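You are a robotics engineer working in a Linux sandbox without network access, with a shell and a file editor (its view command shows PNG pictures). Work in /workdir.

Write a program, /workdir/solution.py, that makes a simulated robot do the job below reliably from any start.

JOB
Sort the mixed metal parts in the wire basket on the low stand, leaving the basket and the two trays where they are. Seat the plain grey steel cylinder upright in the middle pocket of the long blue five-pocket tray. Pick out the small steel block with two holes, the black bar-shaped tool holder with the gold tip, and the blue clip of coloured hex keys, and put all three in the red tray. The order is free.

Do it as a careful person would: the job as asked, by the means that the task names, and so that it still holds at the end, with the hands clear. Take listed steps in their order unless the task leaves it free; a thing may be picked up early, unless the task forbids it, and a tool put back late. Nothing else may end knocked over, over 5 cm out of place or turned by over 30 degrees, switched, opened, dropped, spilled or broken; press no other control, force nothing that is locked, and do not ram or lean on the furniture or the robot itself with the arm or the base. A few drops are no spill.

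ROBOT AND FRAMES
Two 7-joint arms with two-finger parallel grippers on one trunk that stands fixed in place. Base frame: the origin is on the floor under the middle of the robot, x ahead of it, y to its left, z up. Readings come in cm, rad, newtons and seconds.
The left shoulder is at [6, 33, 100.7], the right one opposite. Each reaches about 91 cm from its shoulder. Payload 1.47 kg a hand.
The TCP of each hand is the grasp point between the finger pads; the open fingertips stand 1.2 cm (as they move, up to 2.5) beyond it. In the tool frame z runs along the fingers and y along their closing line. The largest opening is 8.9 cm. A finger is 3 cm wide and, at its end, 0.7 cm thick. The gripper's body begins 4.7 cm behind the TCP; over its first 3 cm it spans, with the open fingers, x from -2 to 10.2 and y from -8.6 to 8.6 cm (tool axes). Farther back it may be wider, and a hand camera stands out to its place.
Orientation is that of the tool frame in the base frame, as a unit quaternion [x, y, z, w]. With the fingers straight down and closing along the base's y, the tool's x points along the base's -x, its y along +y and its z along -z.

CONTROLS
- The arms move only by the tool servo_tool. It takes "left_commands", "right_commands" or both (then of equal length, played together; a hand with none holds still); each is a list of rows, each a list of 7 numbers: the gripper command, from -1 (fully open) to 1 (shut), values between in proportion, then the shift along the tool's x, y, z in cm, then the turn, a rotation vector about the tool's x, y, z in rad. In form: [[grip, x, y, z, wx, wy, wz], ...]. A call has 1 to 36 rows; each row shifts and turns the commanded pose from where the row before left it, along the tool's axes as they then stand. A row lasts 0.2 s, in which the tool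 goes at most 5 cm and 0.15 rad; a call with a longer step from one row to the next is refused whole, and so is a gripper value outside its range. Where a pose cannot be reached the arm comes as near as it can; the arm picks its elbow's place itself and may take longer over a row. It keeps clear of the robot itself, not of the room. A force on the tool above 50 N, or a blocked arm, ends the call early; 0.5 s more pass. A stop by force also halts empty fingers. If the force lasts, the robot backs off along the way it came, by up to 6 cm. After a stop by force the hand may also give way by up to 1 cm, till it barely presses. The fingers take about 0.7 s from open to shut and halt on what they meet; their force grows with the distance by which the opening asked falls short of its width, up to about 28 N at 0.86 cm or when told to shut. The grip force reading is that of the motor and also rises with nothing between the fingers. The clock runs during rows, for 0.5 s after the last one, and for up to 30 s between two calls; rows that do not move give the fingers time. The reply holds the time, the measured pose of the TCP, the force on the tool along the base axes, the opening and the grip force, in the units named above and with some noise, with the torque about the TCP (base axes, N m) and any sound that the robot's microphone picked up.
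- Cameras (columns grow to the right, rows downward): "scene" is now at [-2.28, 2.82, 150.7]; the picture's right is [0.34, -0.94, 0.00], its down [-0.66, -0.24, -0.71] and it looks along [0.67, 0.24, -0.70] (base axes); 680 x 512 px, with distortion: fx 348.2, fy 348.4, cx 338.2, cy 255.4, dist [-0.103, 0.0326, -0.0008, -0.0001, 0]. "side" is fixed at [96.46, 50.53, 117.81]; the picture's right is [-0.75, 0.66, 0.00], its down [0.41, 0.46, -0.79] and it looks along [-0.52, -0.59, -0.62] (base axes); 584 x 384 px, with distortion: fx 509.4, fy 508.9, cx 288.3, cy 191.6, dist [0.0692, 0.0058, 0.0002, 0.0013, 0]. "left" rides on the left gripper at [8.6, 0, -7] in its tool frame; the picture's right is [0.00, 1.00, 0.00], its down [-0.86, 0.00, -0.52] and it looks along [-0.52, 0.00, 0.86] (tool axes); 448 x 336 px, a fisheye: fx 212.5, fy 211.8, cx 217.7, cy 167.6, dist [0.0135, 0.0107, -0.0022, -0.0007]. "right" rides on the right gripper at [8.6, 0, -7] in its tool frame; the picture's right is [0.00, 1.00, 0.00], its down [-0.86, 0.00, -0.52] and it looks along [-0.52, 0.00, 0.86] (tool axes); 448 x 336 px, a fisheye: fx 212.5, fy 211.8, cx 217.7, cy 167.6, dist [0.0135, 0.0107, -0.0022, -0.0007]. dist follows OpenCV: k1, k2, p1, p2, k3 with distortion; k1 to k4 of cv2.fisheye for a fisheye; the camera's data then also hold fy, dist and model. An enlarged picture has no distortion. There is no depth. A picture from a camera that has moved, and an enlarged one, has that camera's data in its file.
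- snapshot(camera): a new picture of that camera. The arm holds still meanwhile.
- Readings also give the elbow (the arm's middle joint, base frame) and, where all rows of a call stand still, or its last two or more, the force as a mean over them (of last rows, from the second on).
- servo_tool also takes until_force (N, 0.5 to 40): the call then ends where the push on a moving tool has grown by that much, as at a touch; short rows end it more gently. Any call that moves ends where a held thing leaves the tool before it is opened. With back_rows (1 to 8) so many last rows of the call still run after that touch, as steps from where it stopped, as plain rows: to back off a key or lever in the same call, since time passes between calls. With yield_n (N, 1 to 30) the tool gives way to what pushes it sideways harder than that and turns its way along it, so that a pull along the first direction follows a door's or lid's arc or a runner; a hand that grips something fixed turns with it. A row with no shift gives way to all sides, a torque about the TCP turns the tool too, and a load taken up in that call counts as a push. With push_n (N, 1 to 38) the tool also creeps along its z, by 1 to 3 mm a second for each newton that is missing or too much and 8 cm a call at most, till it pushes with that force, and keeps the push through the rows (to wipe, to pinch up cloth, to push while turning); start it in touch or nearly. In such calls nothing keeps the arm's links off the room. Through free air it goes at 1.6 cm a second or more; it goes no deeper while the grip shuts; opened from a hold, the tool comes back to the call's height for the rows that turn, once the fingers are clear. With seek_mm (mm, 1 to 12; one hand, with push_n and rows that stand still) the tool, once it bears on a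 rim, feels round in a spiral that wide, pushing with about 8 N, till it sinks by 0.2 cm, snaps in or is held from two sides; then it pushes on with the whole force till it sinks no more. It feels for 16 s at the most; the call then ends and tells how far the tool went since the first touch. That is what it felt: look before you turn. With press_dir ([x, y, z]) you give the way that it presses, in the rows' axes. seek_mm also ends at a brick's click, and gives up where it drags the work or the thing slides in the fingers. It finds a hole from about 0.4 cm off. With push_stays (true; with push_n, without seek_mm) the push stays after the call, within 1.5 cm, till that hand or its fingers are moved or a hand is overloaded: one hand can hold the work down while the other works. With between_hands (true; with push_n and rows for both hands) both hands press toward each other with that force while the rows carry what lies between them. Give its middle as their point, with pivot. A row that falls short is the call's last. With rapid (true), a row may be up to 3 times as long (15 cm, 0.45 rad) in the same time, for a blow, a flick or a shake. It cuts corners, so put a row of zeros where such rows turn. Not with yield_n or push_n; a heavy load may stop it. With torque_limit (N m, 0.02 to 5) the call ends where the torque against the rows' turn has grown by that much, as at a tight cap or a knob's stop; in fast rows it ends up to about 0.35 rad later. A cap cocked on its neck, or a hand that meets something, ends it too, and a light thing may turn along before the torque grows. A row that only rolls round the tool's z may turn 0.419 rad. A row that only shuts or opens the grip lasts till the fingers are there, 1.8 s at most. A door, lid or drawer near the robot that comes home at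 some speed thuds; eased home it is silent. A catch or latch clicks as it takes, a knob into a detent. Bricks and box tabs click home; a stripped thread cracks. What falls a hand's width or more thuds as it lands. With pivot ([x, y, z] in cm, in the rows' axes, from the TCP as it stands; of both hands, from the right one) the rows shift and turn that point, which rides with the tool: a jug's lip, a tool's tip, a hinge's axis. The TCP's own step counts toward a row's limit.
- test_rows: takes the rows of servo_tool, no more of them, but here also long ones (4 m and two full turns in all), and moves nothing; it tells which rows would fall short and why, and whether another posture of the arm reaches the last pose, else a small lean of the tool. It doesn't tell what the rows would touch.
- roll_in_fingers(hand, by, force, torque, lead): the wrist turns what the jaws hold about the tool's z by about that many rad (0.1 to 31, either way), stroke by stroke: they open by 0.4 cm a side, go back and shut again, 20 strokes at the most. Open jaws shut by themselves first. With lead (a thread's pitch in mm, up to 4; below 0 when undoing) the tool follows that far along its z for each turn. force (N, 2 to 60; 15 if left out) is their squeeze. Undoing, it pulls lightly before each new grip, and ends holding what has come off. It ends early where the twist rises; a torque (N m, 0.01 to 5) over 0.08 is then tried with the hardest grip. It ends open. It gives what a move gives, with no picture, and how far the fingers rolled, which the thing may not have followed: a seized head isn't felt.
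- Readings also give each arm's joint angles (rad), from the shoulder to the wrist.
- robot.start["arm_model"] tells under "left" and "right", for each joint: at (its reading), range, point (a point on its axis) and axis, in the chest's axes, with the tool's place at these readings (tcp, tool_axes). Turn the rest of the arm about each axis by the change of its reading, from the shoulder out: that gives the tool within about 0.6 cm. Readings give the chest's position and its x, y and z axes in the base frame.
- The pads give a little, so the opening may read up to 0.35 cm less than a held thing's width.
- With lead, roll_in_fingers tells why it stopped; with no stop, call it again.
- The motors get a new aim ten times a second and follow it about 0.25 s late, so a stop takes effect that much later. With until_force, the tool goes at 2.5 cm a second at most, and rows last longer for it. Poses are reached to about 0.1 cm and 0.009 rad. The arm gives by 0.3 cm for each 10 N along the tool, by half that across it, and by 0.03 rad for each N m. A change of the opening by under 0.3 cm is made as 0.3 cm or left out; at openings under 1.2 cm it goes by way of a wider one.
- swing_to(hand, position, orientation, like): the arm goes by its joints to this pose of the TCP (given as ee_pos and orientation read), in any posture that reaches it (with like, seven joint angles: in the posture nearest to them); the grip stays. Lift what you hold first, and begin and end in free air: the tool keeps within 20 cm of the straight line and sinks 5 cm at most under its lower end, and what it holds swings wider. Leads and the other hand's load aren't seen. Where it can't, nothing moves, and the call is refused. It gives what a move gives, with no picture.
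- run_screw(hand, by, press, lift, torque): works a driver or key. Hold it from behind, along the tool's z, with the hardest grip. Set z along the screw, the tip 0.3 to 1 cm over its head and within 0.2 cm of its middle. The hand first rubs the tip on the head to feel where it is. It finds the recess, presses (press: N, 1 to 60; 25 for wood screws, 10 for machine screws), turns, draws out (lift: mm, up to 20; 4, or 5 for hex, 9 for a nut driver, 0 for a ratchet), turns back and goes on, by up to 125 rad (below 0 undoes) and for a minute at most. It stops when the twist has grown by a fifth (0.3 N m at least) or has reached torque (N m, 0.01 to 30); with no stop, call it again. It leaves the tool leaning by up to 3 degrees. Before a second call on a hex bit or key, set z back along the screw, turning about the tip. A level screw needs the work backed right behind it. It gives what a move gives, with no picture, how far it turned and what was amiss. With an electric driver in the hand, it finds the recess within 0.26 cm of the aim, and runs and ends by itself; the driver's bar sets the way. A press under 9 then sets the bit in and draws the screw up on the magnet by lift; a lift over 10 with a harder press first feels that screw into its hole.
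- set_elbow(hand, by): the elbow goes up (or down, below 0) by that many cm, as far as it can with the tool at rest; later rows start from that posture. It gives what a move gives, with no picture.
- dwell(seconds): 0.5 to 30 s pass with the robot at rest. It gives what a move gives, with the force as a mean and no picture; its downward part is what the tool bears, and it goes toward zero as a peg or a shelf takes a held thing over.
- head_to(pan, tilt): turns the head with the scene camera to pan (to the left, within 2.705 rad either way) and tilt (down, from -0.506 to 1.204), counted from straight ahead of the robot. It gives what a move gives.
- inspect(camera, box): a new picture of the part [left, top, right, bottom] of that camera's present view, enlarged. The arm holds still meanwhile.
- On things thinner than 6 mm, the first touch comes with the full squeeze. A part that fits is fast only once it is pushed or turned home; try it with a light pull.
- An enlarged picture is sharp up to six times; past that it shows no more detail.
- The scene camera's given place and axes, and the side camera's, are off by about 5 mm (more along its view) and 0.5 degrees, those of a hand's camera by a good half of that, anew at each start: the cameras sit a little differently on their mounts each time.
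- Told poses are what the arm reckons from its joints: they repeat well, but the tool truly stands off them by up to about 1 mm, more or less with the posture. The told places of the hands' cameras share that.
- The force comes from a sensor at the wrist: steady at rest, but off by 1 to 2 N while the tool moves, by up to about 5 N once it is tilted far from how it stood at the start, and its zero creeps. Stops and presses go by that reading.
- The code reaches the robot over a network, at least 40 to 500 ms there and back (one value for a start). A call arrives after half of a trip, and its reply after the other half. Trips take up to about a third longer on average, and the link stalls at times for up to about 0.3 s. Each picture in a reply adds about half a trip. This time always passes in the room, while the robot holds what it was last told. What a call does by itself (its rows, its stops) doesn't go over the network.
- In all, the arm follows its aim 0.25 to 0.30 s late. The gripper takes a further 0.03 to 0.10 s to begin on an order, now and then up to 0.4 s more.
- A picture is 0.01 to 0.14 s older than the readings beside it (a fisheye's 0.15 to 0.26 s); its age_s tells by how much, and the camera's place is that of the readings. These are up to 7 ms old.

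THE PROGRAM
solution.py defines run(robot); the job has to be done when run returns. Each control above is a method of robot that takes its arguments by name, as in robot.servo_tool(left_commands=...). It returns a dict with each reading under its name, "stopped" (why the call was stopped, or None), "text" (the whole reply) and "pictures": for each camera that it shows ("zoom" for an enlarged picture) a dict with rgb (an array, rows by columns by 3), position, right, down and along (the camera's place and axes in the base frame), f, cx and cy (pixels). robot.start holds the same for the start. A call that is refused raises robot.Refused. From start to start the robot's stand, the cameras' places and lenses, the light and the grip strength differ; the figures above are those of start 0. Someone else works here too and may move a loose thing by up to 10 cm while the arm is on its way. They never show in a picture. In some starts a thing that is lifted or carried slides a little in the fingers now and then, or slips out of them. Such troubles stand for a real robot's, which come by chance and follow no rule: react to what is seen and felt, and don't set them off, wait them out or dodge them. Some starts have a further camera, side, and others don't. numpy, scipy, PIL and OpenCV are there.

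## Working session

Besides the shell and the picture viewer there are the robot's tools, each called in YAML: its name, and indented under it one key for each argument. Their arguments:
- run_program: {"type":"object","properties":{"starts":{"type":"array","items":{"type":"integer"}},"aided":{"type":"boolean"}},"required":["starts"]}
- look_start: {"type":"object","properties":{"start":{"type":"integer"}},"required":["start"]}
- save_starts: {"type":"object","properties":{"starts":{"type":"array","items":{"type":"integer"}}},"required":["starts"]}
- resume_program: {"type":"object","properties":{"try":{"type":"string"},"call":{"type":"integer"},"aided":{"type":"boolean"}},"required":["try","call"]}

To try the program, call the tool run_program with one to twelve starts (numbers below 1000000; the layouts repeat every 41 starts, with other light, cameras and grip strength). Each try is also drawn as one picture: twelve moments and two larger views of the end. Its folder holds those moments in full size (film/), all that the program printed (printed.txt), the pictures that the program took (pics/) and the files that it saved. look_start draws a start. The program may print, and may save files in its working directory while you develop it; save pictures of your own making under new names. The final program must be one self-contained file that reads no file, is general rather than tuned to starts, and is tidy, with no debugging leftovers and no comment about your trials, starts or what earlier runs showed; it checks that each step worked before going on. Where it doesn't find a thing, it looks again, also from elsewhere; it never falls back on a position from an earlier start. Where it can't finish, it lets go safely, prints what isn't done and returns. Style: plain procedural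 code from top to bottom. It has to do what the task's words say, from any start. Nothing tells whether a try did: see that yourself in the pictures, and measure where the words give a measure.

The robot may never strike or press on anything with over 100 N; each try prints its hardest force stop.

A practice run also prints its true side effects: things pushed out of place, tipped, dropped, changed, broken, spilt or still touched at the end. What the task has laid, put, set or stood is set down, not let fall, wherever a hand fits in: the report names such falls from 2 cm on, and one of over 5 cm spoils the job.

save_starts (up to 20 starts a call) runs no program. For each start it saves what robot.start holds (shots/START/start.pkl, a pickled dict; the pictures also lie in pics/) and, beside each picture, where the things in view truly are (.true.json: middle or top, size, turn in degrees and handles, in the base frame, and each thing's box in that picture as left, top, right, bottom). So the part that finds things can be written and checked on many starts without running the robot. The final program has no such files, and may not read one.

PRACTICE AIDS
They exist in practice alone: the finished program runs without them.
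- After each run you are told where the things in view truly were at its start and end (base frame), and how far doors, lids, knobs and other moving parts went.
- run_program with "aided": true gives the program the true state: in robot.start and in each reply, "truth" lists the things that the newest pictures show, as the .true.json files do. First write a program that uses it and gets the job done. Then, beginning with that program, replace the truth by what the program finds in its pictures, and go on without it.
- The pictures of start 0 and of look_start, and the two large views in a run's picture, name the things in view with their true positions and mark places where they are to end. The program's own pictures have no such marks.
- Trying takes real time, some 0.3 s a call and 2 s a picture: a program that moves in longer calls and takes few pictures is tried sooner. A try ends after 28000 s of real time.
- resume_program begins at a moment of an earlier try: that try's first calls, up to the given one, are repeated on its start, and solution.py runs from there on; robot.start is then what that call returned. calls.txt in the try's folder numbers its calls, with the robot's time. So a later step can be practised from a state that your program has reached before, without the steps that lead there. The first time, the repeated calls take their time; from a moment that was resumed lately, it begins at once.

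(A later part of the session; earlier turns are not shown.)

```bash
cd /workdir && sed -n 1200,1523p solution.py
```

```text
    """The head tells the basket's place only roughly; measure its rim with the right hand's camera."""
    views = []
    for x in (-8, 4):
        travel(job, "right", viewpoint(job, x, -10, 32))
        picture = job.robot.snapshot(camera="right")["pictures"]["right"]
        views.append(view_of(job, "right", picture, picture["position"][2] - job.basket[2, 3] - RIM[2]))
    poses = [fit(job, views, "basket", raised(job.basket, rise), LEVEL, WIDE + COARSE + FINE) for rise in (0, -2, 2)]
    job.basket = max(poses, key=lambda pose: match(job, views, "basket", pose))


def survey(job):
    """Find everything in the basket anew; while something does not show clearly, look from more places."""
    use_hand(job, "right")
    views = []
    for pair in VIEWPOINTS:
        for x, y in pair:
            travel(job, "right", viewpoint(job, x, y))
            set_opening(job, "right", FULL_OPENING)
            for half in (11, -11):
                views.append(zoom(job, "right", carried(job.basket, CORNERS * [14, 15, 0] + [half, 0, 2])))
        before, job.poses, least = job.poses, {}, 1.0
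        for name in (*TRAYS, "cylinder", "keys", "holder", "block"):
            pose, score = locate(job, views, name, before.get(name))
            least = min(least, score)
            if score > FAINT:
                job.poses[name] = pose
        if least > CLEAR:
            break
    if not all(tray in job.poses for tray in TRAYS):
        raise Trouble("the two trays are not to be seen")
    return views


def measure_floor(job, views):
    """Set the height of the basket's floor by the trays that stand on it."""
    changes = [(fit(job, views, tray, job.poses[tray], LEVEL, FINE * 2) - job.poses[tray])[2, 3] for tray in TRAYS]
    job.basket = raised(job.basket, np.mean(changes))


def remeasure(job, view, name):
    """Take a thing's pose from a close view, and tell whether it is still about where it was."""
    before = job.poses[name]
    pose, score = refit(job, [view], name, [before], FLAT)
    _, rival = refit(job, [view], name, [shift(*(way * before[:3, 0])) @ before for way in (2, -2, 4, -4)], FLAT)
    still = score > max(FAINT, 0.88 * rival) and farthest_move(name, before, pose) < 0.9
    if still:
        job.poses[name] = pose
    return still


def confirm(job, view, name):
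    """Make sure of a thing's pose before acting on it; with the red tray, of the parts in it too."""
    if not remeasure(job, view, name):
        raise Trouble(f"the {WORDS[name]} is not where it was")
    for part in PARTS:
        if name == "red" and part in job.poses and is_placed(job, part) and is_over(job, "red", job.poses[part]):
            remeasure(job, view, part)


def look_at_load(job, *trays):
    """Measure how the load sits in the fingers and, from the same spot, the tray below; tell how far it shifted."""
    load, tool = job.load, job.tool[job.load.hand]
    expected = tool @ load.held
    pose = locate_held(job, zoom(job, load.hand, around(job, load.name, 1.2)), load.name, tool, expected)
    # The pads keep the load in their middle, so what it seems to be off sideways is the camera's error.
    centring = shift(*(tool[:3, 1] * (tool[:3, 1] @ (expected - pose)[:3, 3])))
    job.poses[load.name] = centring @ pose
    load.held = np.linalg.inv(tool) @ job.poses[load.name]
    for tray in trays:
        view = zoom(job, load.hand, around(job, tray, 2.0))
        view.pose = centring @ view.pose
        confirm(job, view, tray)
    return farthest_move(load.name, expected, job.poses[load.name])

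# ---------------------------------------------------------------- the steps of the job


def take(job, name, plan):
    """Look once more from above the part, go down, shut the fingers on it, lift it and see that it came along."""
    hand, grasp = plan.hand, plan.grasp
    use_hand(job, hand)
    on_part = np.linalg.inv(job.poses[name]) @ grasp.tool
    above = raised(grasp.tool, HOVER)
    approach(job, hand, [above, grasp.tool, above, raised(plan.tool, HOVER), plan.tool], grasp.opening)
    confirm(job, zoom(job, hand, around(job, name, 2.5)), name)
    tool = job.poses[name] @ on_part
    if not move(job, hand, [raised(tool, HOVER), tool], TOUCH, step=0.5):
        if np.linalg.norm((job.tool[hand] - tool)[:3, 3]) > 0.4:
            raise Trouble(f"the hand met something on its way down to the {WORDS[name]}")
        rise(job, hand, 0.2)
    held = shift(*(np.linalg.inv(job.tool[hand]) @ tool)[:3, 3] * [1, 0, 1]) @ grasp.held
    tool = job.tool[hand]
    if abs(set_opening(job, hand, 0.0) - grasp.width) > 0.35:
        set_opening(job, hand, grasp.opening)
        raise Trouble(f"the fingers did not close on the {WORDS[name]} as they should")
    job.load = SimpleNamespace(name=name, hand=hand, held=held, taken=held, width=grasp.width)
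    rise(job, hand, 3.0)
    if look_at_load(job) > 1.0:
        if grasp.cost < AWKWARD:
            lower(job, hand, tool, 0.0)
            release(job, RELEASE)
        raise Slip(f"the {WORDS[name]} has slid in the fingers")


def release(job, play):
    hand, width = job.load.hand, job.load.width
    job.load = None
    set_opening(job, hand, width + play)
    rise(job, hand)


def aim_at(job, places, limit):
    """The best of the places for the load as it now sits in the fingers; a slight swing need not be made good."""
    load, way = job.load, difference(job.load.taken, job.load.held)
    options = [SimpleNamespace(held=held, cost=cost, width=load.width, tool=job.tool[load.hand]) for held, cost in
               ((load.held, 0.0), (shift(*way[:3]) @ load.taken, 12 * np.linalg.norm(way[3:])))]
    pairs = best_pairs(job, load.name, load.hand, options, places, slack=0.15)
    if not pairs or pairs[0].cost > limit:
        raise Slip(f"the {WORDS[load.name]} has shifted too far in the fingers")
    return pairs[0]


def put_in_tray(job, plan):
    """Line the part up with the tray and lower it; if it lands on something, try a little aside."""
    name, hand, limit = job.load.name, job.load.hand, plan.cost - plan.grasp.cost + 2.5
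    travel(job, hand, raised(plan.tool, HOVER + 0.4))
    for aside, allowed in ((0.0, 0.6), (0.2, 0.6), (-0.2, 0.6), (0.0, 1.5)):
        look_at_load(job, "red")
        plan = aim_at(job, tray_places(job, name), limit)
        across = tray_frame(job)[:3, 1] * TRAY_SIDE["keys"]
        tool = shift(*(aside * across)) @ plan.tool
        way = [raised(tool, HOVER + 0.4)]
        if name == "holder":
            # The gap is narrow: come down clear of the clip, then lean on the clip's side to miss the block.
            wide, tool = shift(*(-0.35 * across)) @ tool, shift(*(0.1 * across)) @ tool
            way = [raised(wide, HOVER + 0.4), raised(wide, 1.15), raised(tool, 1.05)]
        height = lower(job, hand, tool, 0.0 if plan.drop else 0.5, way)
        if height < allowed and height + plan.drop < 1.8:
            release(job, RELEASE)
            return
        rise(job, hand, HOVER + 0.4 - height)
    raise Trouble(f"the {WORDS[name]} met something on its way into the tray")


def put_in_pocket(job, plan):
    """Line the cylinder up with the pocket and lower it; if it lands on a wall, try a little aside."""
    hand = job.load.hand
    travel(job, hand, raised(plan.tool, 2.4))
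    for aside in [(0, 0), (0, 0), (0.18, 0), (-0.18, 0), (0, 0.18), (0, -0.18)]:
        look_at_load(job, "blue")
        tool = shift(*(job.poses["blue"][:3, :2] @ aside)) @ aim_at(job, final_places(job, "cylinder"), 3.0).tool
        if lower(job, hand, tool, 0.8, [raised(tool, 1.9)]) < 0.6:
            release(job, 1.6)
            return
        rise(job, hand, 0.8)
    raise Trouble("the cylinder does not go into the pocket")


def put_on_floor(job, plan, places):
    hand = job.load.hand
    travel(job, hand, raised(plan.tool, 2.6))
    look_at_load(job)
    tool = aim_at(job, places, np.inf).tool
    travel(job, hand, raised(tool, 2.4))
    lower(job, hand, tool, 1.0)
    release(job, RELEASE)


def drag_part(job, name, plan):
    """Press the shut fingers on a part and draw it along the floor."""
    hand, before = plan.hand, job.poses[name]
    job.failures.append((plan.start, 0.5))
    use_hand(job, hand)
    approach(job, hand, [raised(plan.start, HOVER), plan.start, plan.step @ plan.start], 0.0)
    confirm(job, zoom(job, hand, around(job, name, 2.5)), name)
    if abs(lower(job, hand, shift(*(job.poses[name] - before)[:3, 3]) @ plan.start, 0.9)) > 0.8:
        raise Trouble(f"the fingers did not find the top of the {WORDS[name]}")
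    pressed = raised(job.tool[hand], -PRESS)
    move(job, hand, [pressed, plan.step @ pressed], SHOVE, step=0.5)
    rise(job, hand)


def move_part(job, name):
    """Take a part one move nearer to where it belongs. A grasp that came to nothing is shunned afterwards."""
    job.tries[name] += 1
    plan, stops = plan_part(job, name, 0.7 * (job.stops[name] + 1) ** 2)
    drag = plan_drag(job, name) if not plan or (stops and plan.grasp.cost > AWKWARD) else None
    if drag:
        job.stops[name] = 0
        return drag_part(job, name, drag)
    if not plan:
        job.setbacks[name] += 1
        raise Trouble(f"there is no way to move the {WORDS[name]}")
    try:
        take(job, name, plan)
        if stops:
            put_on_floor(job, plan, stops)
            job.stops[name] += 1
        elif name == "cylinder":
            put_in_pocket(job, plan)
        else:
            put_in_tray(job, plan)
    except Slip:
        job.failures.append((plan.grasp.tool, 0.2))
        raise
    except Trouble:
        job.failures.append((plan.grasp.tool, 1.0))
        job.setbacks[name] += 1
        job.stops[name] = 0
        raise


def slide_part(job, name):
    job.slides[name] += 1
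    plan = plan_slide(job, name)
    if not plan:
        return
    hand = plan.hand
    use_hand(job, hand)
    on_tray = np.linalg.inv(job.poses["red"]) @ [plan.start, plan.end]
    approach(job, hand, [raised(plan.start, HOVER + 0.4), plan.start, plan.end], plan.wide)
    confirm(job, zoom(job, hand, around(job, "red", 2.5)), "red")
    start, end = job.poses["red"] @ on_tray
    if not move(job, hand, [raised(start, HOVER + 0.4), start], TOUCH, step=0.4):
        if np.linalg.norm((job.tool[hand] - start)[:3, 3]) > 0.4:
            raise Trouble(f"the hand met something beside the {WORDS[name]}")
        rise(job, hand, 0.3)
    end = raised(end, (job.tool[hand] - start)[2, 3])
    move(job, hand, [end], SHOVE, step=0.1, opening=max(plan.narrow - 0.3, 0))
    if plan.narrow:
        set_opening(job, hand, job.now[hand + "_width"] + 0.8)
    else:
        move(job, hand, [nudged(job.tool[hand], 0.2 * difference(end, start))])
    rise(job, hand)


def recover(job):
    """After a trouble: set down whatever is still held, on a free place or else right below, and take the hand away."""
    hand = job.hand
    job.now = job.robot.dwell(seconds=1.0)
    job.tool[hand] = tool_pose(job.now, hand)
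    if job.load and abs(job.now[hand + "_width"] - job.load.width) < 0.5:
        try:
            places = floor_places(job, job.load.name)
            put_on_floor(job, aim_at(job, places, np.inf), places)
        except (Trouble, job.robot.Refused) as trouble:
            print("Trouble:", trouble)
            job.now = job.robot.dwell(seconds=1.0)
    held, job.load = job.load, None
    if held and job.now[hand + "_width"] > 0.8:
        move(job, hand, [raised(job.tool[hand], job.basket[2, 3] + 2.5 - job.tool[hand][2, 3])], TOUCH, step=0.3)
        set_opening(job, hand, job.now[hand + "_width"] + RELEASE)
    move(job, hand, [raised(job.tool[hand], HOVER)], step=1.0)
    park(job, hand)


def is_placed(job, name):
    if not job.poses.keys() >= {name, *TRAYS} or (job.load and job.load.name == name):
        return False
    if name == "cylinder":
        off = job.poses[name][:3, 3] - pocket_pose(job)[:3, 3]
        return np.hypot(off[0], off[1]) < 0.5 and abs(off[2]) < 0.6 and abs(job.poses[name][2, 2]) > 0.99
    corners = tray_corners(job, name)
    return np.all(np.abs(corners[:, :2]) < SIZE["red"][:2] / 2 + 0.5) and corners[:, 2].mean() < SIZE["red"][2]


def next_step(job):
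    """The step to do next and the part that it is for, or None when nothing more can be done."""
    waiting = [name for name in PARTS if not is_placed(job, name)]
    for name in TRAY_SIDE:
        if name not in waiting and "holder" in waiting and job.slides[name] < 3 and wall_gap(job, name) > 0.25:
            return slide_part, name
    waiting = [name for name in waiting if name in job.poses and job.tries[name] < 14 and job.setbacks[name] < 8]
    return (move_part, min(waiting, key=lambda name: job.setbacks[name] // 4)) if waiting else None


def prepare(job):
    """Get the arms ready, check their cameras and measure the basket; start over if any of that fails."""
    for _ in range(3):
        try:
            ready_arms(job)
            find_basket(job)
            for hand in SHOULDER:
                calibrate(job, hand)
            measure_basket(job)
            return measure_floor(job, survey(job))
        except (Trouble, job.robot.Refused) as trouble:
            print("Trouble:", trouble)
    raise Trouble("the work cannot be begun")


def sort_parts(job):
    """Look, do one step, and look again, till everything is in its place; then take the hand away."""
    troubled = False
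    for _ in range(45):
        try:
            if troubled:
                recover(job)
            troubled = False
            survey(job)
            step = next_step(job)
            if not step:
                break
            step[0](job, step[1])
        except (Trouble, job.robot.Refused) as trouble:
            print("Trouble:", trouble)
            troubled = True
    if troubled:
        recover(job)
    park(job, job.hand)


def run(robot):
    job = SimpleNamespace(robot=robot, now=robot.start, hand="right", load=None, basket=None, poses={}, mounts={},
                          tool={hand: tool_pose(robot.start, hand) for hand in SHOULDER},
                          opening=dict.fromkeys(SHOULDER, FULL_OPENING), edges=edge_models(),
                          tries=Counter(), setbacks=Counter(), stops=Counter(), slides=Counter(), failures=[])
    try:
        prepare(job)
        sort_parts(job)
    except (Trouble, robot.Refused) as trouble:
        print("Trouble:", trouble)
    missing = [WORDS[name] for name in PARTS if not is_placed(job, name)]
    print("Not in place: " + ", ".join(missing) if missing else "All four parts are in their places.")
```

```bash
cd /workdir && cat dev/n.sh; ls runs | tail -14; ls runs/036_start148
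```

```text
# sh dev/n.sh RUN FROM TO : notes between two times, short
awk -v a=${2:-0} -v b=${3:-99999} '$1>=a && $1<=b' /workdir/runs/$1/notes.txt | grep -vE "remeasure.*(red|blue) True|mount|basket \[|floor 5" | sed -E -e 's/cyl\(u1[67][^)]*\) //' -e 's/hol\(u1[56][^)]*\) //' -e 's/blo\(u(6.9|7.0|7.1) v-(8|7.9)[^)]*\)//' -e 's/ \| stopped.*//' -e 's/\| [a-z]{3} [0-9.]+ e[0-9.]+ ?//g' -e 's/(blu|red)\(([^ ]+ [^ ]+) z[^ ]+ ([^ ]+) t-?0\)/\1(\2 \3)/g' -e 's/ +/ /g' | grep -vE "views 4 *$" | cut -c1-200
034_start211
035_start202
036_start106
036_start111
036_start119
036_start129
036_start132
036_start133
036_start136
036_start138
036_start141
036_start142
036_start148
036_start156
calls.txt
film
film.png
log.pkl
notes.txt
pics
printed.txt
solution.py
```

```bash
cd /workdir && sh dev/n.sh 036_start148; cat runs/036_start148/printed.txt | tail -20
```

```text
 60.6 survey #12 views 4 | blu 0.81 **[-0.3 0.09 -0.25] a-0 t0/0 | red 0.76 **[-0.25 0.12 -0.25] a0 t0/0 | cyl 0.69 **[-0.4 0.23 -0.25] a0 t0/0 | key 0.71 **[-0.25 0.16 -0.25] a-0 t0/0 | hol 0.74 **[-
 60.6 blu(u-1.1 v0.4 az45) red(u-11.0 v0.4 az45) key(u6.8 v6.0 z1.4 az135 t0) 
 78.2 survey #16 views 4 | blu 0.83 **[-0.31 0.08 -0.19] a-0 t0/0 | red 0.79 **[-0.27 0.13 -0.19] a0 t0/0 | cyl 0.70 **[-0.41 0.18 -0.19] a0 t0/0 | key 0.72 **[-0.27 0.14 -0.19] a0 t0/0 | hol 0.78 **[
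 78.2 blu(u-1.1 v0.4 az45) red(u-11.0 v0.4 az45) key(u6.8 v6.0 z1.4 az135 t0) 
 78.2 PLAN keys left relay cost 0.48 pick (u7.1 v6.0 z3.6 az-45 t15) place (u8.6 v5.8 z3.6 az15 t15) drop 0.0 3s
 108.7 remeasure #17 keys True 0.74 **[ 0.23 -0.21 -0.19] a-0 t0/0
 116.1 load #18 keys shift 0.06 swing 0 e0.19
 122.7 load #19 keys shift 0.05 swing 0 e0.15
 122.7 aim cost 0.13 of inf (u8.5 v4.3 z3.7 az45 t15) drop 0.0
 132.4 lower 0.02
 153.3 survey #23 views 4 | blu 0.84 **[-0.33 0.08 -0.19] a-0 t0/0 | red 0.79 **[-0.3 0.13 -0.19] a0 t0/0 | cyl 0.69 **[-0.42 0.16 -0.19] a0 t0/0 | key 0.72 **[-0.37 0.09 -0.19] a0 t0/0 | hol 0.76 **[
 153.3 blu(u-1.1 v0.3 az45) red(u-11.0 v0.4 az45) key(u8.8 v4.5 z1.4 az-135 t0) 
 153.3 PLAN keys right final cost -0.20 pick (u8.8 v-0.2 z3.7 az45 t35) place (u-10.7 v-1.7 z4.1 az45 t35) drop 0.0 3s
 177.0 remeasure #24 keys True 0.70 **[ 0.86 1.03 -0.19] a1 t0/0
 184.4 load #25 keys shift 0.01 swing 0 e0.07
 197.0 load #27 keys shift 0.01 swing 0 e0.09
 197.0 aim cost -1.20 of 1.43 (u-10.7 v-1.6 z4.2 az45 t35) drop 0.0
 205.7 lower 0.04
 219.3 survey #31 views 4 | blu 0.82 **[-0.31 0.07 -0.19] a-0 t0/0 | cyl 0.69 **[-0.41 0.16 -0.19] a0 t0/0 | hol 0.74 **[-0.44 0.14 -0.24] a1 t0/0 | blo 0.59 **[-0.3 0.12 -0.19] a-0 t0/0
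 219.3 blu(u-1.1 v0.4 az45) red(u-11.0 v0.4 az45) key[2.6 0.6 1.4]0 
 219.3 SLIDE keys ('right', '(u-9.4 v-0.6 z3.6 az45 t35)', '6.5>3.9')
 240.4 remeasure #32 keys True 0.74 **[ 1.23 1.41 -0.19] a0 t0/0
 263.1 survey #36 views 4 | blu 0.85 **[-0.34 0.11 -0.19] a-0 t0/0 | red 0.79 **[-0.29 0.18 -0.19] a0 t0/0 | cyl 0.70 **[-0.34 0.2 -0.19] a0 t0/0 | key 0.68 **[-0.25 0.2 -0.19] a-0 t0/0 | hol 0.76 **[
 263.1 blu(u-1.1 v0.4 az45) red(u-11.0 v0.4 az45) key[2.7 2.4 1.4]0 
 263.1 PLAN block right relay cost 0.54 pick (u6.9 v-8.3 z3.3 az45 t-0) place (u7.0 v-4.7 z3.3 az45 t-0) drop 0.0 3s
 284.9 remeasure #37 block True 0.48 **[-1.64 -1.38 -0.19] a-1 t0/0
 292.1 load #38 block shift 0.02 swing 0 e0.29
 297.1 load #39 block shift 0.02 swing 0 e0.24
 297.1 aim cost 0.11 of inf (u7.0 v-4.6 z3.4 az45 t0) drop 0.0
 305.6 lower 0.05
 319.9 survey #43 views 4 | blu 0.84 **[-0.34 0.1 -0.19] a-0 t0/0 | red 0.79 **[-0.28 0.08 -0.19] a0 t0/0 | cyl 0.70 **[-0.33 0.2 -0.19] a0 t0/0 | key 0.68 **[-0.26 0.19 -0.19] a0 t0/0 | hol 0.72 **[-
 319.9 blu(u-1.1 v0.4 az45) red(u-11.0 v0.4 az45) key[2.7 2.4 1.4]0 blo(u7.2 v-4.4 z0.9 az45 t0)
 319.9 PLAN block right final cost -0.02 pick (u7.2 v-5.4 z3.2 az45 t19) place (u-11.9 v-5.6 z3.6 az40 t19) drop 0.0 2s
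 342.4 remeasure #44 block True 0.46 **[ 1.29 1.47 -0.19] a1 t0/0
 349.5 load #45 block shift 0.02 swing 0 e0.22
 361.4 remeasure #47 keys True 0.55 **[-1.51 -1.24 -0.19] a0 t0/0
 361.4 load #47 block shift 0.81 swing 10 **[-0.36 -0.2 -0.47] a0 t10/0
 361.4 aim cost -0.47 of 1.74 (u-11.9 v-5.0 z3.7 az40 t29) drop 0.0
 370.2 lower 0.12
 384.5 survey #51 views 4 | blu 0.86 **[-0.34 0.11 -0.19] a-0 t0/0 | red 0.80 **[-0.28 0.09 -0.19] a0 t0/0 | cyl 0.71 **[-0.35 0.21 -0.19] a0 t0/0 | key 0.68 **[-0.3 0.18 -0.19] a-0 t0/0 | hol 0.77 **
 384.5 blu(u-1.1 v0.4 az45) red(u-10.9 v0.4 az45) key[2.7 2.4 1.4]0 blo[-3.9 -1. 0.9]0
 384.5 SLIDE block ('right', '(u-8.6 v-5.0 z3.6 az45 t23)', '0.0>0.0')
 403.5 remeasure #52 keys True 0.64 **[-1.11 -0.91 -0.19] a1 t0/0
 403.5 remeasure #52 block True 0.40 **[-1.71 -1.25 -0.19] a-2 t0/0
 429.4 survey #56 views 4 | blu 0.85 **[-0.29 0.13 -0.19] a-0 t0/0 | red 0.82 **[-0.3 0.13 -0.19] a0 t0/0 | cyl 0.70 **[-0.4 0.23 -0.19] a0 t0/0 | hol 0.76 **[-0.44 0.18 -0.24] a0 t0/0 | blo 0.67 **[-
 429.4 blu(u-1.1 v0.4 az45) red(u-11.4 v0.4 az47) key[2.7 2.4 1.4]0 blo[-3.7 -2.6 0.9]-0
 429.4 SLIDE block ('right', '(u-10.8 v-5.1 z3.6 az47 t23)', '0.0>0.0')
 452.7 remeasure #57 keys True 0.64 **[ 1.21 1.52 -0.19] a1 t0/0
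 452.7 remeasure #57 block True 0.44 **[-1.52 -1.73 -0.19] a-4 t0/0
 475.7 survey #61 views 4 | blu 0.87 **[-0.29 0.09 -0.19] a-0 t0/0 | cyl 0.69 **[-0.41 0.18 -0.19] a0 t0/0 | key 0.68 **[-0.23 0.19 -0.19] a0 t0/0 | hol 0.79 **[-0.44 0.17 -0.24] a0 t0/0 
 475.7 blu(u-1.1 v0.4 az45) red(u-11.7 v0.3 az49) key[2.7 2.4 1.4]0 blo[-3.7 -2.8 0.9]0
 475.7 PLAN holder right final cost 3.16 pick (u15.9 v-5.6 z3.3 az45 t27) place (u-12.1 v-5.6 z5.5 az45 t17) drop 0.0 7s
 502.1 remeasure #62 holder True 0.68 **[-0.86 -0.73 -0.24] a0 t0/0
 509.9 load #63 holder shift 0.03 swing 0 e0.17
 517.0 remeasure #65 keys True 0.54 **[ 1.1 1.53 -0.19] a1 t0/0
 517.0 remeasure #65 block True 0.38 **[-1.48 -1.64 -0.19] a-0 t0/0
 517.0 load #65 holder shift 0.03 swing 0 e0.16
 517.0 aim cost 1.94 of 3.98 (u-12.3 v-5.6 z5.5 az45 t17) drop 0.0
 524.4 lower 0.95
 526.4 remeasure #67 keys True 0.56 **[ 1.14 1.49 -0.19] a1 t0/0
 526.4 remeasure #67 block True 0.40 **[-1.56 -1.64 -0.19] a-2 t0/0
 526.4 load #67 holder shift 0.01 swing 0 e0.16
 526.4 aim cost 1.34 of 3.98 (u-12.2 v-5.6 z5.5 az44 t17) drop 0.0
 533.5 lower 1.12
 535.3 remeasure #69 keys True 0.56 **[ 1.09 1.47 -0.19] a1 t0/0
 535.3 remeasure #69 block True 0.41 **[-1.47 -1.62 -0.19] a-2 t0/0
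 535.3 load #69 holder shift 0.04 swing 0 e0.10
 535.3 aim cost 1.24 of 3.98 (u-12.0 v-5.6 z5.5 az44 t17) drop 0.0
 542.7 lower 0.91
 544.5 remeasure #71 keys True 0.56 **[ 1.07 1.48 -0.19] a1 t0/0
 544.5 remeasure #71 block True 0.38 **[-1.61 -1.73 -0.19] a-2 t0/0
 544.5 load #71 holder shift 0.05 swing 0 e0.10
 544.5 aim cost 1.25 of 3.98 (u-12.0 v-5.6 z5.5 az44 t17) drop 0.0
 551.9 lower 0.96
 566.8 survey #75 views 4 | blu 0.85 **[-0.31 0.05 -0.19] a-0 t0/0 | cyl 0.71 **[-0.35 0.22 -0.19] a0 t0/0 | key 0.65 **[-0.24 0.17 -0.19] a0 t0/0 | blo 0.60 **[-0.26 0.17 -0.19] a0 t0/0
 566.8 blu(u-1.1 v0.4 az45) red(u-11.3 v0.3 az47) key[2.7 2.4 1.4]0 hol[-1.6 -0.6 2.5]-0 blo[-3.6 -2.9 0.9]0
 566.8 PLAN cylinder right final cost 0.58 pick (u16.9 v8.0 z5.2 az45 t31) place (u-1.1 v0.4 z5.6 az44 t31) drop 0.0 2s
 592.0 remeasure #76 cylinder True 0.25 **[-0.13 -1.33 -0.19] a0 t0/0
 599.3 load #77 cylinder shift 0.02 swing 0 e0.17
 611.5 load #79 cylinder shift 0.04 swing 0 e0.17
 611.5 aim cost 0.00 of 3.00 (u-1.2 v0.4 z5.6 az44 t31) drop 0.0
 617.7 lower 0.03
 632.8 survey #83 views 4 | blu 0.81 **[-0.35 0.14 -0.19] a-0 t0/0 | red 0.83 **[-0.28 0.15 -0.19] a-0 t0/0 | cyl 0.69 **[-0.33 0.14 -0.19] a0 t0/0 | key 0.65 **[-0.31 0.16 -0.19] a0 t0/0 | hol 0.60 *
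 632.8 blu(u-1.0 v0.4 az45) red(u-11.3 v0.2 az47) cyl(u-1.1 v0.4 z3.4 az-47 t0) key[2.7 2.4 1.4]0 hol[-1.6 -0.4 2.4]1 blo[-3.6 -2.9 0.9]0
 645.8 PRINT All four parts are in their places. | 
All four parts are in their places.
```

```bash
cd /workdir && sh dev/n.sh 036_start156 | grep -n -i -E "cyl|trouble|lower" | tail -60; cat runs/036_start156/printed.txt | tail
```

```text
8: 113.3 lower 0.03
15: 183.0 lower -0.00
25: 279.8 lower 0.03
33: 343.9 lower 0.00
48: 442.3 lower -0.06
51: 454.6 PLAN cylinder left final cost 0.61 pick (u17.1 v7.7 z5.1 az-15 t15) place (u-1.0 v0.4 z5.5 az-17 t15) drop 0.0 2s
52: 482.0 remeasure #65 cylinder True 0.26 **[-1.01 0.76 0.09] a0 t0/0
53: 488.4 load #66 cylinder shift 0.01 swing 0 e0.06
54: 500.2 load #68 cylinder shift 0.03 swing 0 e0.04
56: 503.4 lower 1.19
57: 504.5 load #70 cylinder shift 0.01 swing 0 e0.08
59: 507.4 lower 1.21
60: 508.5 load #72 cylinder shift 0.15 swing 2 e0.09
62: 511.5 lower 1.17
63: 512.5 load #74 cylinder shift 0.01 swing 2 e0.13
65: 515.7 lower 1.21
66: 516.7 load #76 cylinder shift 0.02 swing 2 e0.07
68: 519.6 lower 1.17
69: 520.6 load #78 cylinder shift 0.07 swing 2 e0.14
71: 523.6 lower 1.23
72: 524.7 PRINT Trouble: the cylinder does not go into the pocket | 
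74: 533.4 load #79 cylinder shift 0.04 swing 2 e0.11
76: 540.6 lower 0.10
77: 563.0 blu(u-1.0 v0.3 az45) red(u-10.9 v0.4 az45) cyl(u6.9 v-0.0 z3.0 az-42 t-0) key[2.8 2.3 1.4]0 hol[-1.8 -0.4 1. ]-0 blo[-4.8 -2.9 0.9]0
78: 563.0 PLAN cylinder right final cost 0.53 pick (u6.9 v-1.2 z5.0 az45 t8) place (u-0.8 v-0.9 z5.4 az37 t8) drop 0.0 2s
79: 584.4 remeasure #84 cylinder True 0.10 **[ 1.72 -1.1 0.09] a0 t0/0
80: 590.9 load #85 cylinder shift 0.01 swing 0 e0.06
81: 598.0 load #87 cylinder shift 0.02 swing 0 e0.04
83: 603.3 lower 0.03
84: 616.7 blu(u-1.0 v0.3 az45) red(u-10.9 v0.4 az45) cyl(u-1.0 v0.3 z3.4 az-40 t0) key[2.8 2.3 1.4]0 hol[-1.8 -0.4 1. ]0 blo[-4.8 -2.9 0.9]0
Trouble: the cylinder does not go into the pocket
All four parts are in their places.
```

View /workdir/runs/036_start148/film.png

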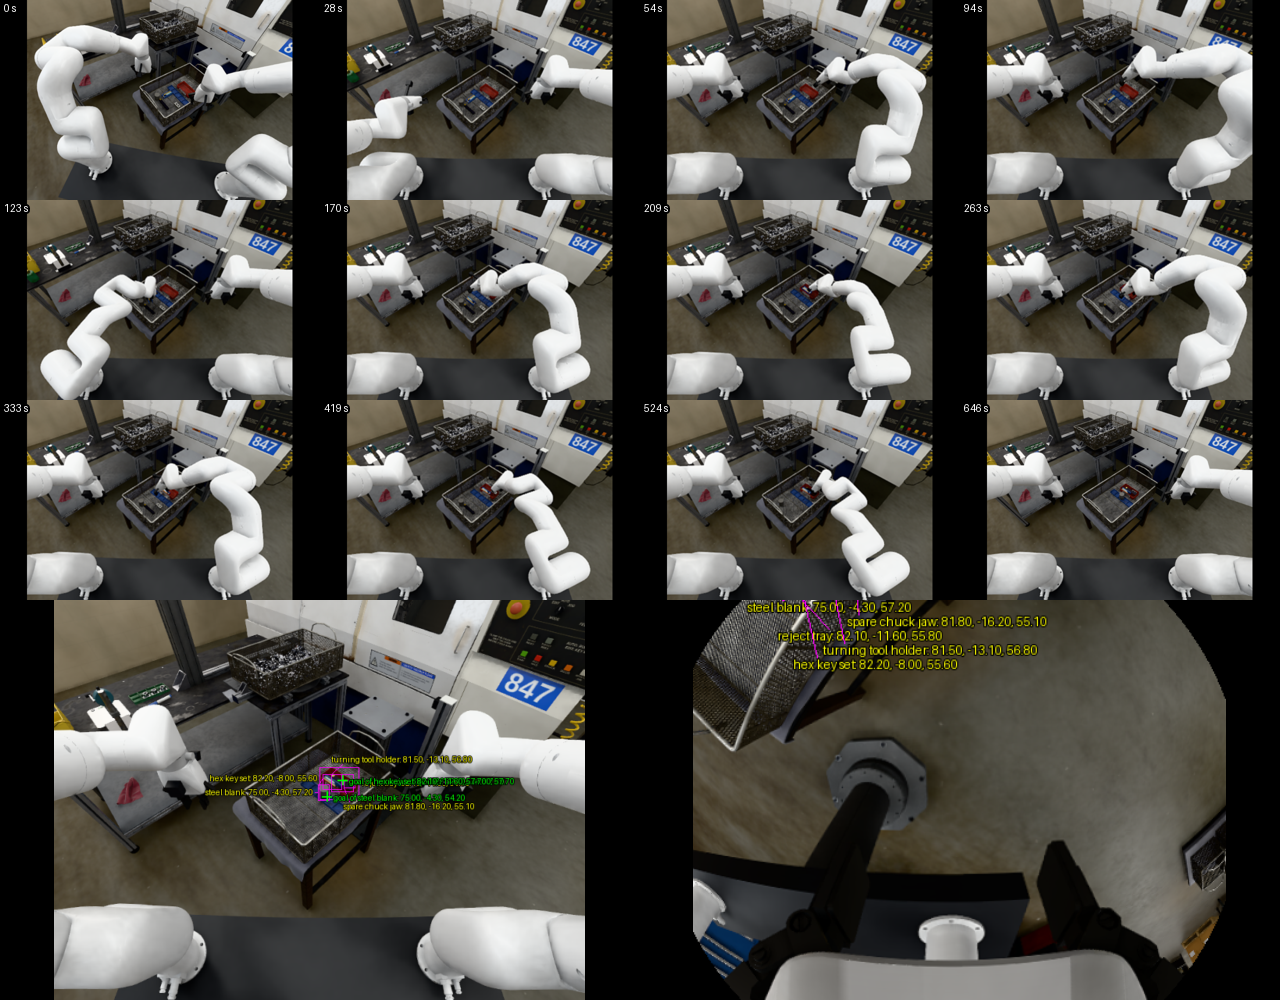

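```bash
cd /workdir && awk '$1>=440 && $1<=620' runs/036_start156/notes.txt | cut -c1-260; grep mount runs/036_start156/notes.txt | cut -c1-250; cat dev/hooks.py
```

```text
 442.3     lower -0.06
 454.6 survey #64 views 4 | blu 0.85 e0.27 | red 0.73 e0.28 | cyl 0.69 e0.30 | key 0.66 **[ 0.34 -0.02  0.09] a-1 t0/0 | hol 0.63 e0.28 | blo 0.71 e0.26
 454.6      blu(u-1.0 v0.4 z0.8 az45 t0) red(u-10.9 v0.5 z2.0 az45 t-0) cyl(u17.1 v7.7 z3.0 az-53 t0) key[2.8 2.4 1.4]0 hol[-1.8 -0.4  1. ]-0 blo[-4.8 -2.9  0.9]0
 454.6 PLAN cylinder left final cost 0.61 pick (u17.1 v7.7 z5.1 az-15 t15) place (u-1.0 v0.4 z5.5 az-17 t15) drop 0.0 2s
 482.0     remeasure #65 cylinder True 0.26 **[-1.01  0.76  0.09] a0 t0/0
 488.4     load #66 cylinder shift 0.01 swing 0 e0.06
 500.2     remeasure #68 blue True 0.53 **[2.95 2.92 0.09] a-1 t0/0
 500.2     load #68 cylinder shift 0.03 swing 0 e0.04
 500.2     aim cost 0.00 of 3.00 (u-0.7 v0.1 z5.5 az-17 t15) drop 0.0
 503.4     lower 1.19
 504.5     remeasure #70 blue True 0.54 **[2.91 2.89 0.09] a-1 t0/0
 504.5     load #70 cylinder shift 0.01 swing 0 e0.08
 504.5     aim cost 0.00 of 3.00 (u-0.7 v0.1 z5.5 az-17 t15) drop 0.0
 507.4     lower 1.21
 508.5     remeasure #72 blue True 0.55 **[2.9  2.94 0.09] a-1 t0/0
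 508.5     load #72 cylinder shift 0.15 swing 2 e0.09
 508.5     aim cost 0.00 of 3.00 (u-0.6 v0.1 z5.5 az-17 t17) drop 0.0
 511.5     lower 1.17
 512.5     remeasure #74 blue True 0.55 **[2.97 2.82 0.09] a-1 t0/0
 512.5     load #74 cylinder shift 0.01 swing 2 e0.13
 512.5     aim cost 0.00 of 3.00 (u-0.6 v0.1 z5.5 az-17 t17) drop 0.0
 515.7     lower 1.21
 516.7     remeasure #76 blue True 0.55 **[2.92 2.91 0.09] a-1 t0/0
 516.7     load #76 cylinder shift 0.02 swing 2 e0.07
 516.7     aim cost 0.00 of 3.00 (u-0.6 v0.2 z5.5 az-17 t17) drop 0.0
 519.6     lower 1.17
 520.6     remeasure #78 blue True 0.54 **[2.92 2.84 0.09] a-1 t0/0
 520.6     load #78 cylinder shift 0.07 swing 2 e0.14
 520.6     aim cost 0.00 of 3.00 (u-0.6 v0.0 z5.5 az-17 t17) drop 0.0
 523.6     lower 1.23
 524.7 PRINT Trouble: the cylinder does not go into the pocket | 
 526.2     aim cost 0.25 of inf (u7.2 v-0.1 z5.1 az-8 t17) drop 0.0
 533.4     load #79 cylinder shift 0.04 swing 2 e0.11
 533.4     aim cost 0.24 of inf (u7.1 v-0.1 z5.1 az-8 t17) drop 0.0
 540.6     lower 0.10
 563.0 survey #83 views 4 | blu 0.87 e0.18 | red 0.75 e0.23 | cyl 0.66 e0.22 | key 0.67 e0.30 | hol 0.62 e0.21 | blo 0.71 e0.20
 563.0      blu(u-1.0 v0.3 z0.8 az45 t-0) red(u-10.9 v0.4 z2.0 az45 t0) cyl(u6.9 v-0.0 z3.0 az-42 t-0) key[2.8 2.3 1.4]0 hol[-1.8 -0.4  1. ]-0 blo[-4.8 -2.9  0.9]0
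 563.0 PLAN cylinder right final cost 0.53 pick (u6.9 v-1.2 z5.0 az45 t8) place (u-0.8 v-0.9 z5.4 az37 t8) drop 0.0 2s
 584.4     remeasure #84 cylinder True 0.10 **[ 1.72 -1.1   0.09] a0 t0/0
 590.9     load #85 cylinder shift 0.01 swing 0 e0.06
 598.0     remeasure #87 blue True 0.62 **[3.08 3.   0.09] a-0 t0/0
 598.0     load #87 cylinder shift 0.02 swing 0 e0.04
 598.0     aim cost 0.00 of 3.00 (u-0.7 v-1.0 z5.4 az37 t8) drop 0.0
 603.3     lower 0.03
 616.7 survey #91 views 4 | blu 0.81 e0.17 | red 0.75 e0.21 | cyl 0.68 e0.15 | key 0.66 e0.27 | hol 0.62 e0.18 | blo 0.71 e0.17
 616.7      blu(u-1.0 v0.3 z0.8 az45 t0) red(u-10.9 v0.4 z2.0 az45 t0) cyl(u-1.0 v0.3 z3.4 az-40 t0) key[2.8 2.3 1.4]0 hol[-1.8 -0.4  1. ]0 blo[-4.8 -2.9  0.9]0
  30.0 mount left [ 0.02  0.05 -0.31]
  36.9 mount right [-0.16  0.18 -0.41]

# ---------------------------------------------------------------- DEV: notes and logs
import pickle, time, traceback
LOG=[]; NOTES=open('notes.txt','w'); STATE=SimpleNamespace(job=None,reply=None,tag='',truth={})
np.set_printoptions(precision=2,suppress=True,linewidth=250)
TRUE={"hex key set":("keys",0),"spare chuck jaw":("block",-90),"turning tool holder":("holder",-90),"steel blank":("cylinder",0),"reject tray":("red",0),"pocket tray":("blue",0)}
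def say(*a):
    NOTES.write(f"{STATE.job.now['time'] if STATE.job else 0:6.1f} "+' '.join(map(str,a))+'\n'); NOTES.flush()
_print=print
def print(*a): say('PRINT',*a,'|',(STATE.job.now.get('stopped') or '')[:90]); _print(*a)
def true_poses(r):
    T=r.get('truth') or []; T=T['things'] if isinstance(T,dict) else T; out={}
    for t in T:
        if t['name'] in TRUE:
            n,a=TRUE[t['name']]; P=shift(*t['centre'])@turn(z=np.radians(t['yaw']+a))
            out[n]=(P@shift(-.1,0,-.15) if n=='holder' else P,t['tilt'])
    return out
def uvz(job,P):
    L=np.linalg.inv(job.basket)@P; return f'(u{-L[0,3]:.1f} v{L[1,3]:.1f} z{L[2,3]:.1f} az{np.degrees(heading(P)):.0f} t{np.degrees(np.arcsin(np.clip(P[2,0],-1,1))):.0f})'
def off(n,P):
    if n not in STATE.truth: return ''
    T,tl=STATE.truth[n]; d=P[:3,3]-T[:3,3]; a=0 if n=='cylinder' else (np.degrees(heading(P)-heading(T))+90)%180-90
    t=np.degrees(np.arccos(min(np.abs(P[2,:3]).max(),1)))
    return f'**{d} a{a:.0f} t{t:.0f}/{tl}' if np.linalg.norm(d)>.35 or abs(a)>2.5 or abs(t-tl)>5 else f'e{np.hypot(d[0],d[1]):.2f}'
class Watch:
    def __init__(s,robot): s.robot=robot
    def __getattr__(s,k):
        f=getattr(s.robot,k)
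        if k in('start','Refused'): return f
        def g(**kw):
            r=f(**kw); STATE.reply=r
            if k in('inspect','snapshot'): STATE.truth.update(true_poses(r))
            extra=[a for a in r if 'leant' in a or 'sound' in a or 'heard' in a or 'short' in a]
            if extra: say('   !!',[(a,r[a]) for a in extra])
            if r.get('stopped') and 'as much as was asked' not in r['stopped']: say('   STOP',r['stopped'][:120])
            return r
        return g
def hook(name,before=None,after=None):
    f=globals()[name]
    def g(*a,**k):
        if before: before(*a,**k)
        r=f(*a,**k)
        if after: after(r,*a,**k)
        return r
    globals()[name]=g
def begin(job): STATE.job=job
def tag(t): return lambda job,*a: setattr(STATE,'tag',t(job,*a) if callable(t) else t)
def keep(v,job,camera,picture,distance):
    p=dict(picture); p['rgb']=cv2.imencode('.png',p['rgb'])[1]
    LOG.append(dict(tag=STATE.tag,hand=camera,pic=p,truth=STATE.reply.get('truth'),now={k:v for k,v in job.now.items() if k not in('pictures','truth','arm_model','text')},
        load=job.load and dict(vars(job.load)),poses=dict(job.poses),aim=dict(job.tool),basket=job.basket,mounts=dict(job.mounts)))
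SC={}
hook('ready_arms',begin); hook('view_of',None,keep)
hook('find_basket',tag('head'),lambda r,job: say('head basket',job.basket[:3,3],'%.1f'%np.degrees(heading(job.basket))))
hook('calibrate',tag('fingers'),lambda r,job,hand: say('mount',hand,job.mounts.get(hand,np.eye(4))[:3,3]))
hook('measure_basket',tag('wide'),lambda r,job: say('wide basket',job.basket[:3,3],'%.1f'%np.degrees(heading(job.basket))))
hook('measure_floor',None,lambda r,job,v: say('floor %.2f'%job.basket[2,3]))
hook('locate',None,lambda r,job,v,n,e: SC.update({n:r}))
def surveyed(r,job):
    say(f'survey #{len(LOG)-1} views {len(r)}',' '.join(f'| {n[:3]} {s:.2f} {off(n,P)}' for n,(P,s) in SC.items()))
    F=np.linalg.inv(tray_frame(job))
    say('    ',' '.join(n[:3]+(str((F@P)[:3,3].round(1))+'%.0f'%np.degrees(np.arcsin(P[2,0])) if n in PARTS[:3] and is_placed(job,n) else uvz(job,P)) for n,P in job.poses.items()))
hook('survey',tag('survey'),surveyed)
hook('plan_part',lambda *a: setattr(STATE,'t0',time.process_time()),lambda r,job,name,tol: say('PLAN',name,None) if not r[0] else say(f"PLAN {name} {r[0].hand} {'final' if r[1] is None else 'relay'} cost {r[0].cost:.2f} pick",uvz(job,r[0].grasp.tool),'place',uvz(job,r[0].tool),'drop',r[0].drop,'%.0fs'%(time.process_time()-STATE.t0)))
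hook('plan_slide',None,lambda r,job,name: say('SLIDE',name,r and (r.hand,uvz(job,r.start),'%.1f>%.1f'%(r.wide,r.narrow))))
hook('drag_part',lambda job,name,plan: (say('DRAG',name,plan.hand,uvz(job,plan.start),(job.basket[:3,:3].T@plan.step[:3,3])*[-1,1,1]),setattr(STATE,'tag','confirm '+name)))
hook('take',tag(lambda job,name,plan:'confirm '+name)); hook('slide_part',tag('confirm red'))
hook('refit',None,lambda r,job,v,n,g,f: SC.update({n:r}))
hook('remeasure',None,lambda r,job,v,n: say(f'    remeasure #{len(LOG)-1}',n,r,'%.2f'%SC[n][1],off(n,SC[n][0])))
hook('look_at_load',tag(lambda job,*a:'load '+job.load.name),lambda r,job,*a: say(f'    load #{len(LOG)-1}',job.load.name,'shift %.2f'%r,'swing %.0f'%np.degrees(np.linalg.norm(difference(job.load.taken,job.load.held)[3:])),off(job.load.name,job.poses[job.load.name])))
hook('aim_at',None,lambda r,job,p,l: say('    aim cost %.2f of %.2f'%(r.cost,l),uvz(job,r.tool),'drop',r.drop))
hook('lower',None,lambda r,*a: say('    lower %.2f'%r))
_run=run
def run(robot):
    try: _run(Watch(robot))
    except Exception: say(traceback.format_exc()); raise
    finally:
        pickle.dump(dict(log=LOG,start={k:v for k,v in robot.start.items() if k!='pictures'},lens={k:{a:b for a,b in v.items() if a!='rgb'} for k,v in robot.start['pictures'].items()}),open('log.pkl','wb'))
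class Enough(Exception): pass
CAP=2000
def capped(job):
    if job.now['time']>CAP: raise Enough()
hook('next_step',capped)
_run2=run
def run(robot):
    try: _run2(robot)
    except Enough: _print('capped')
```

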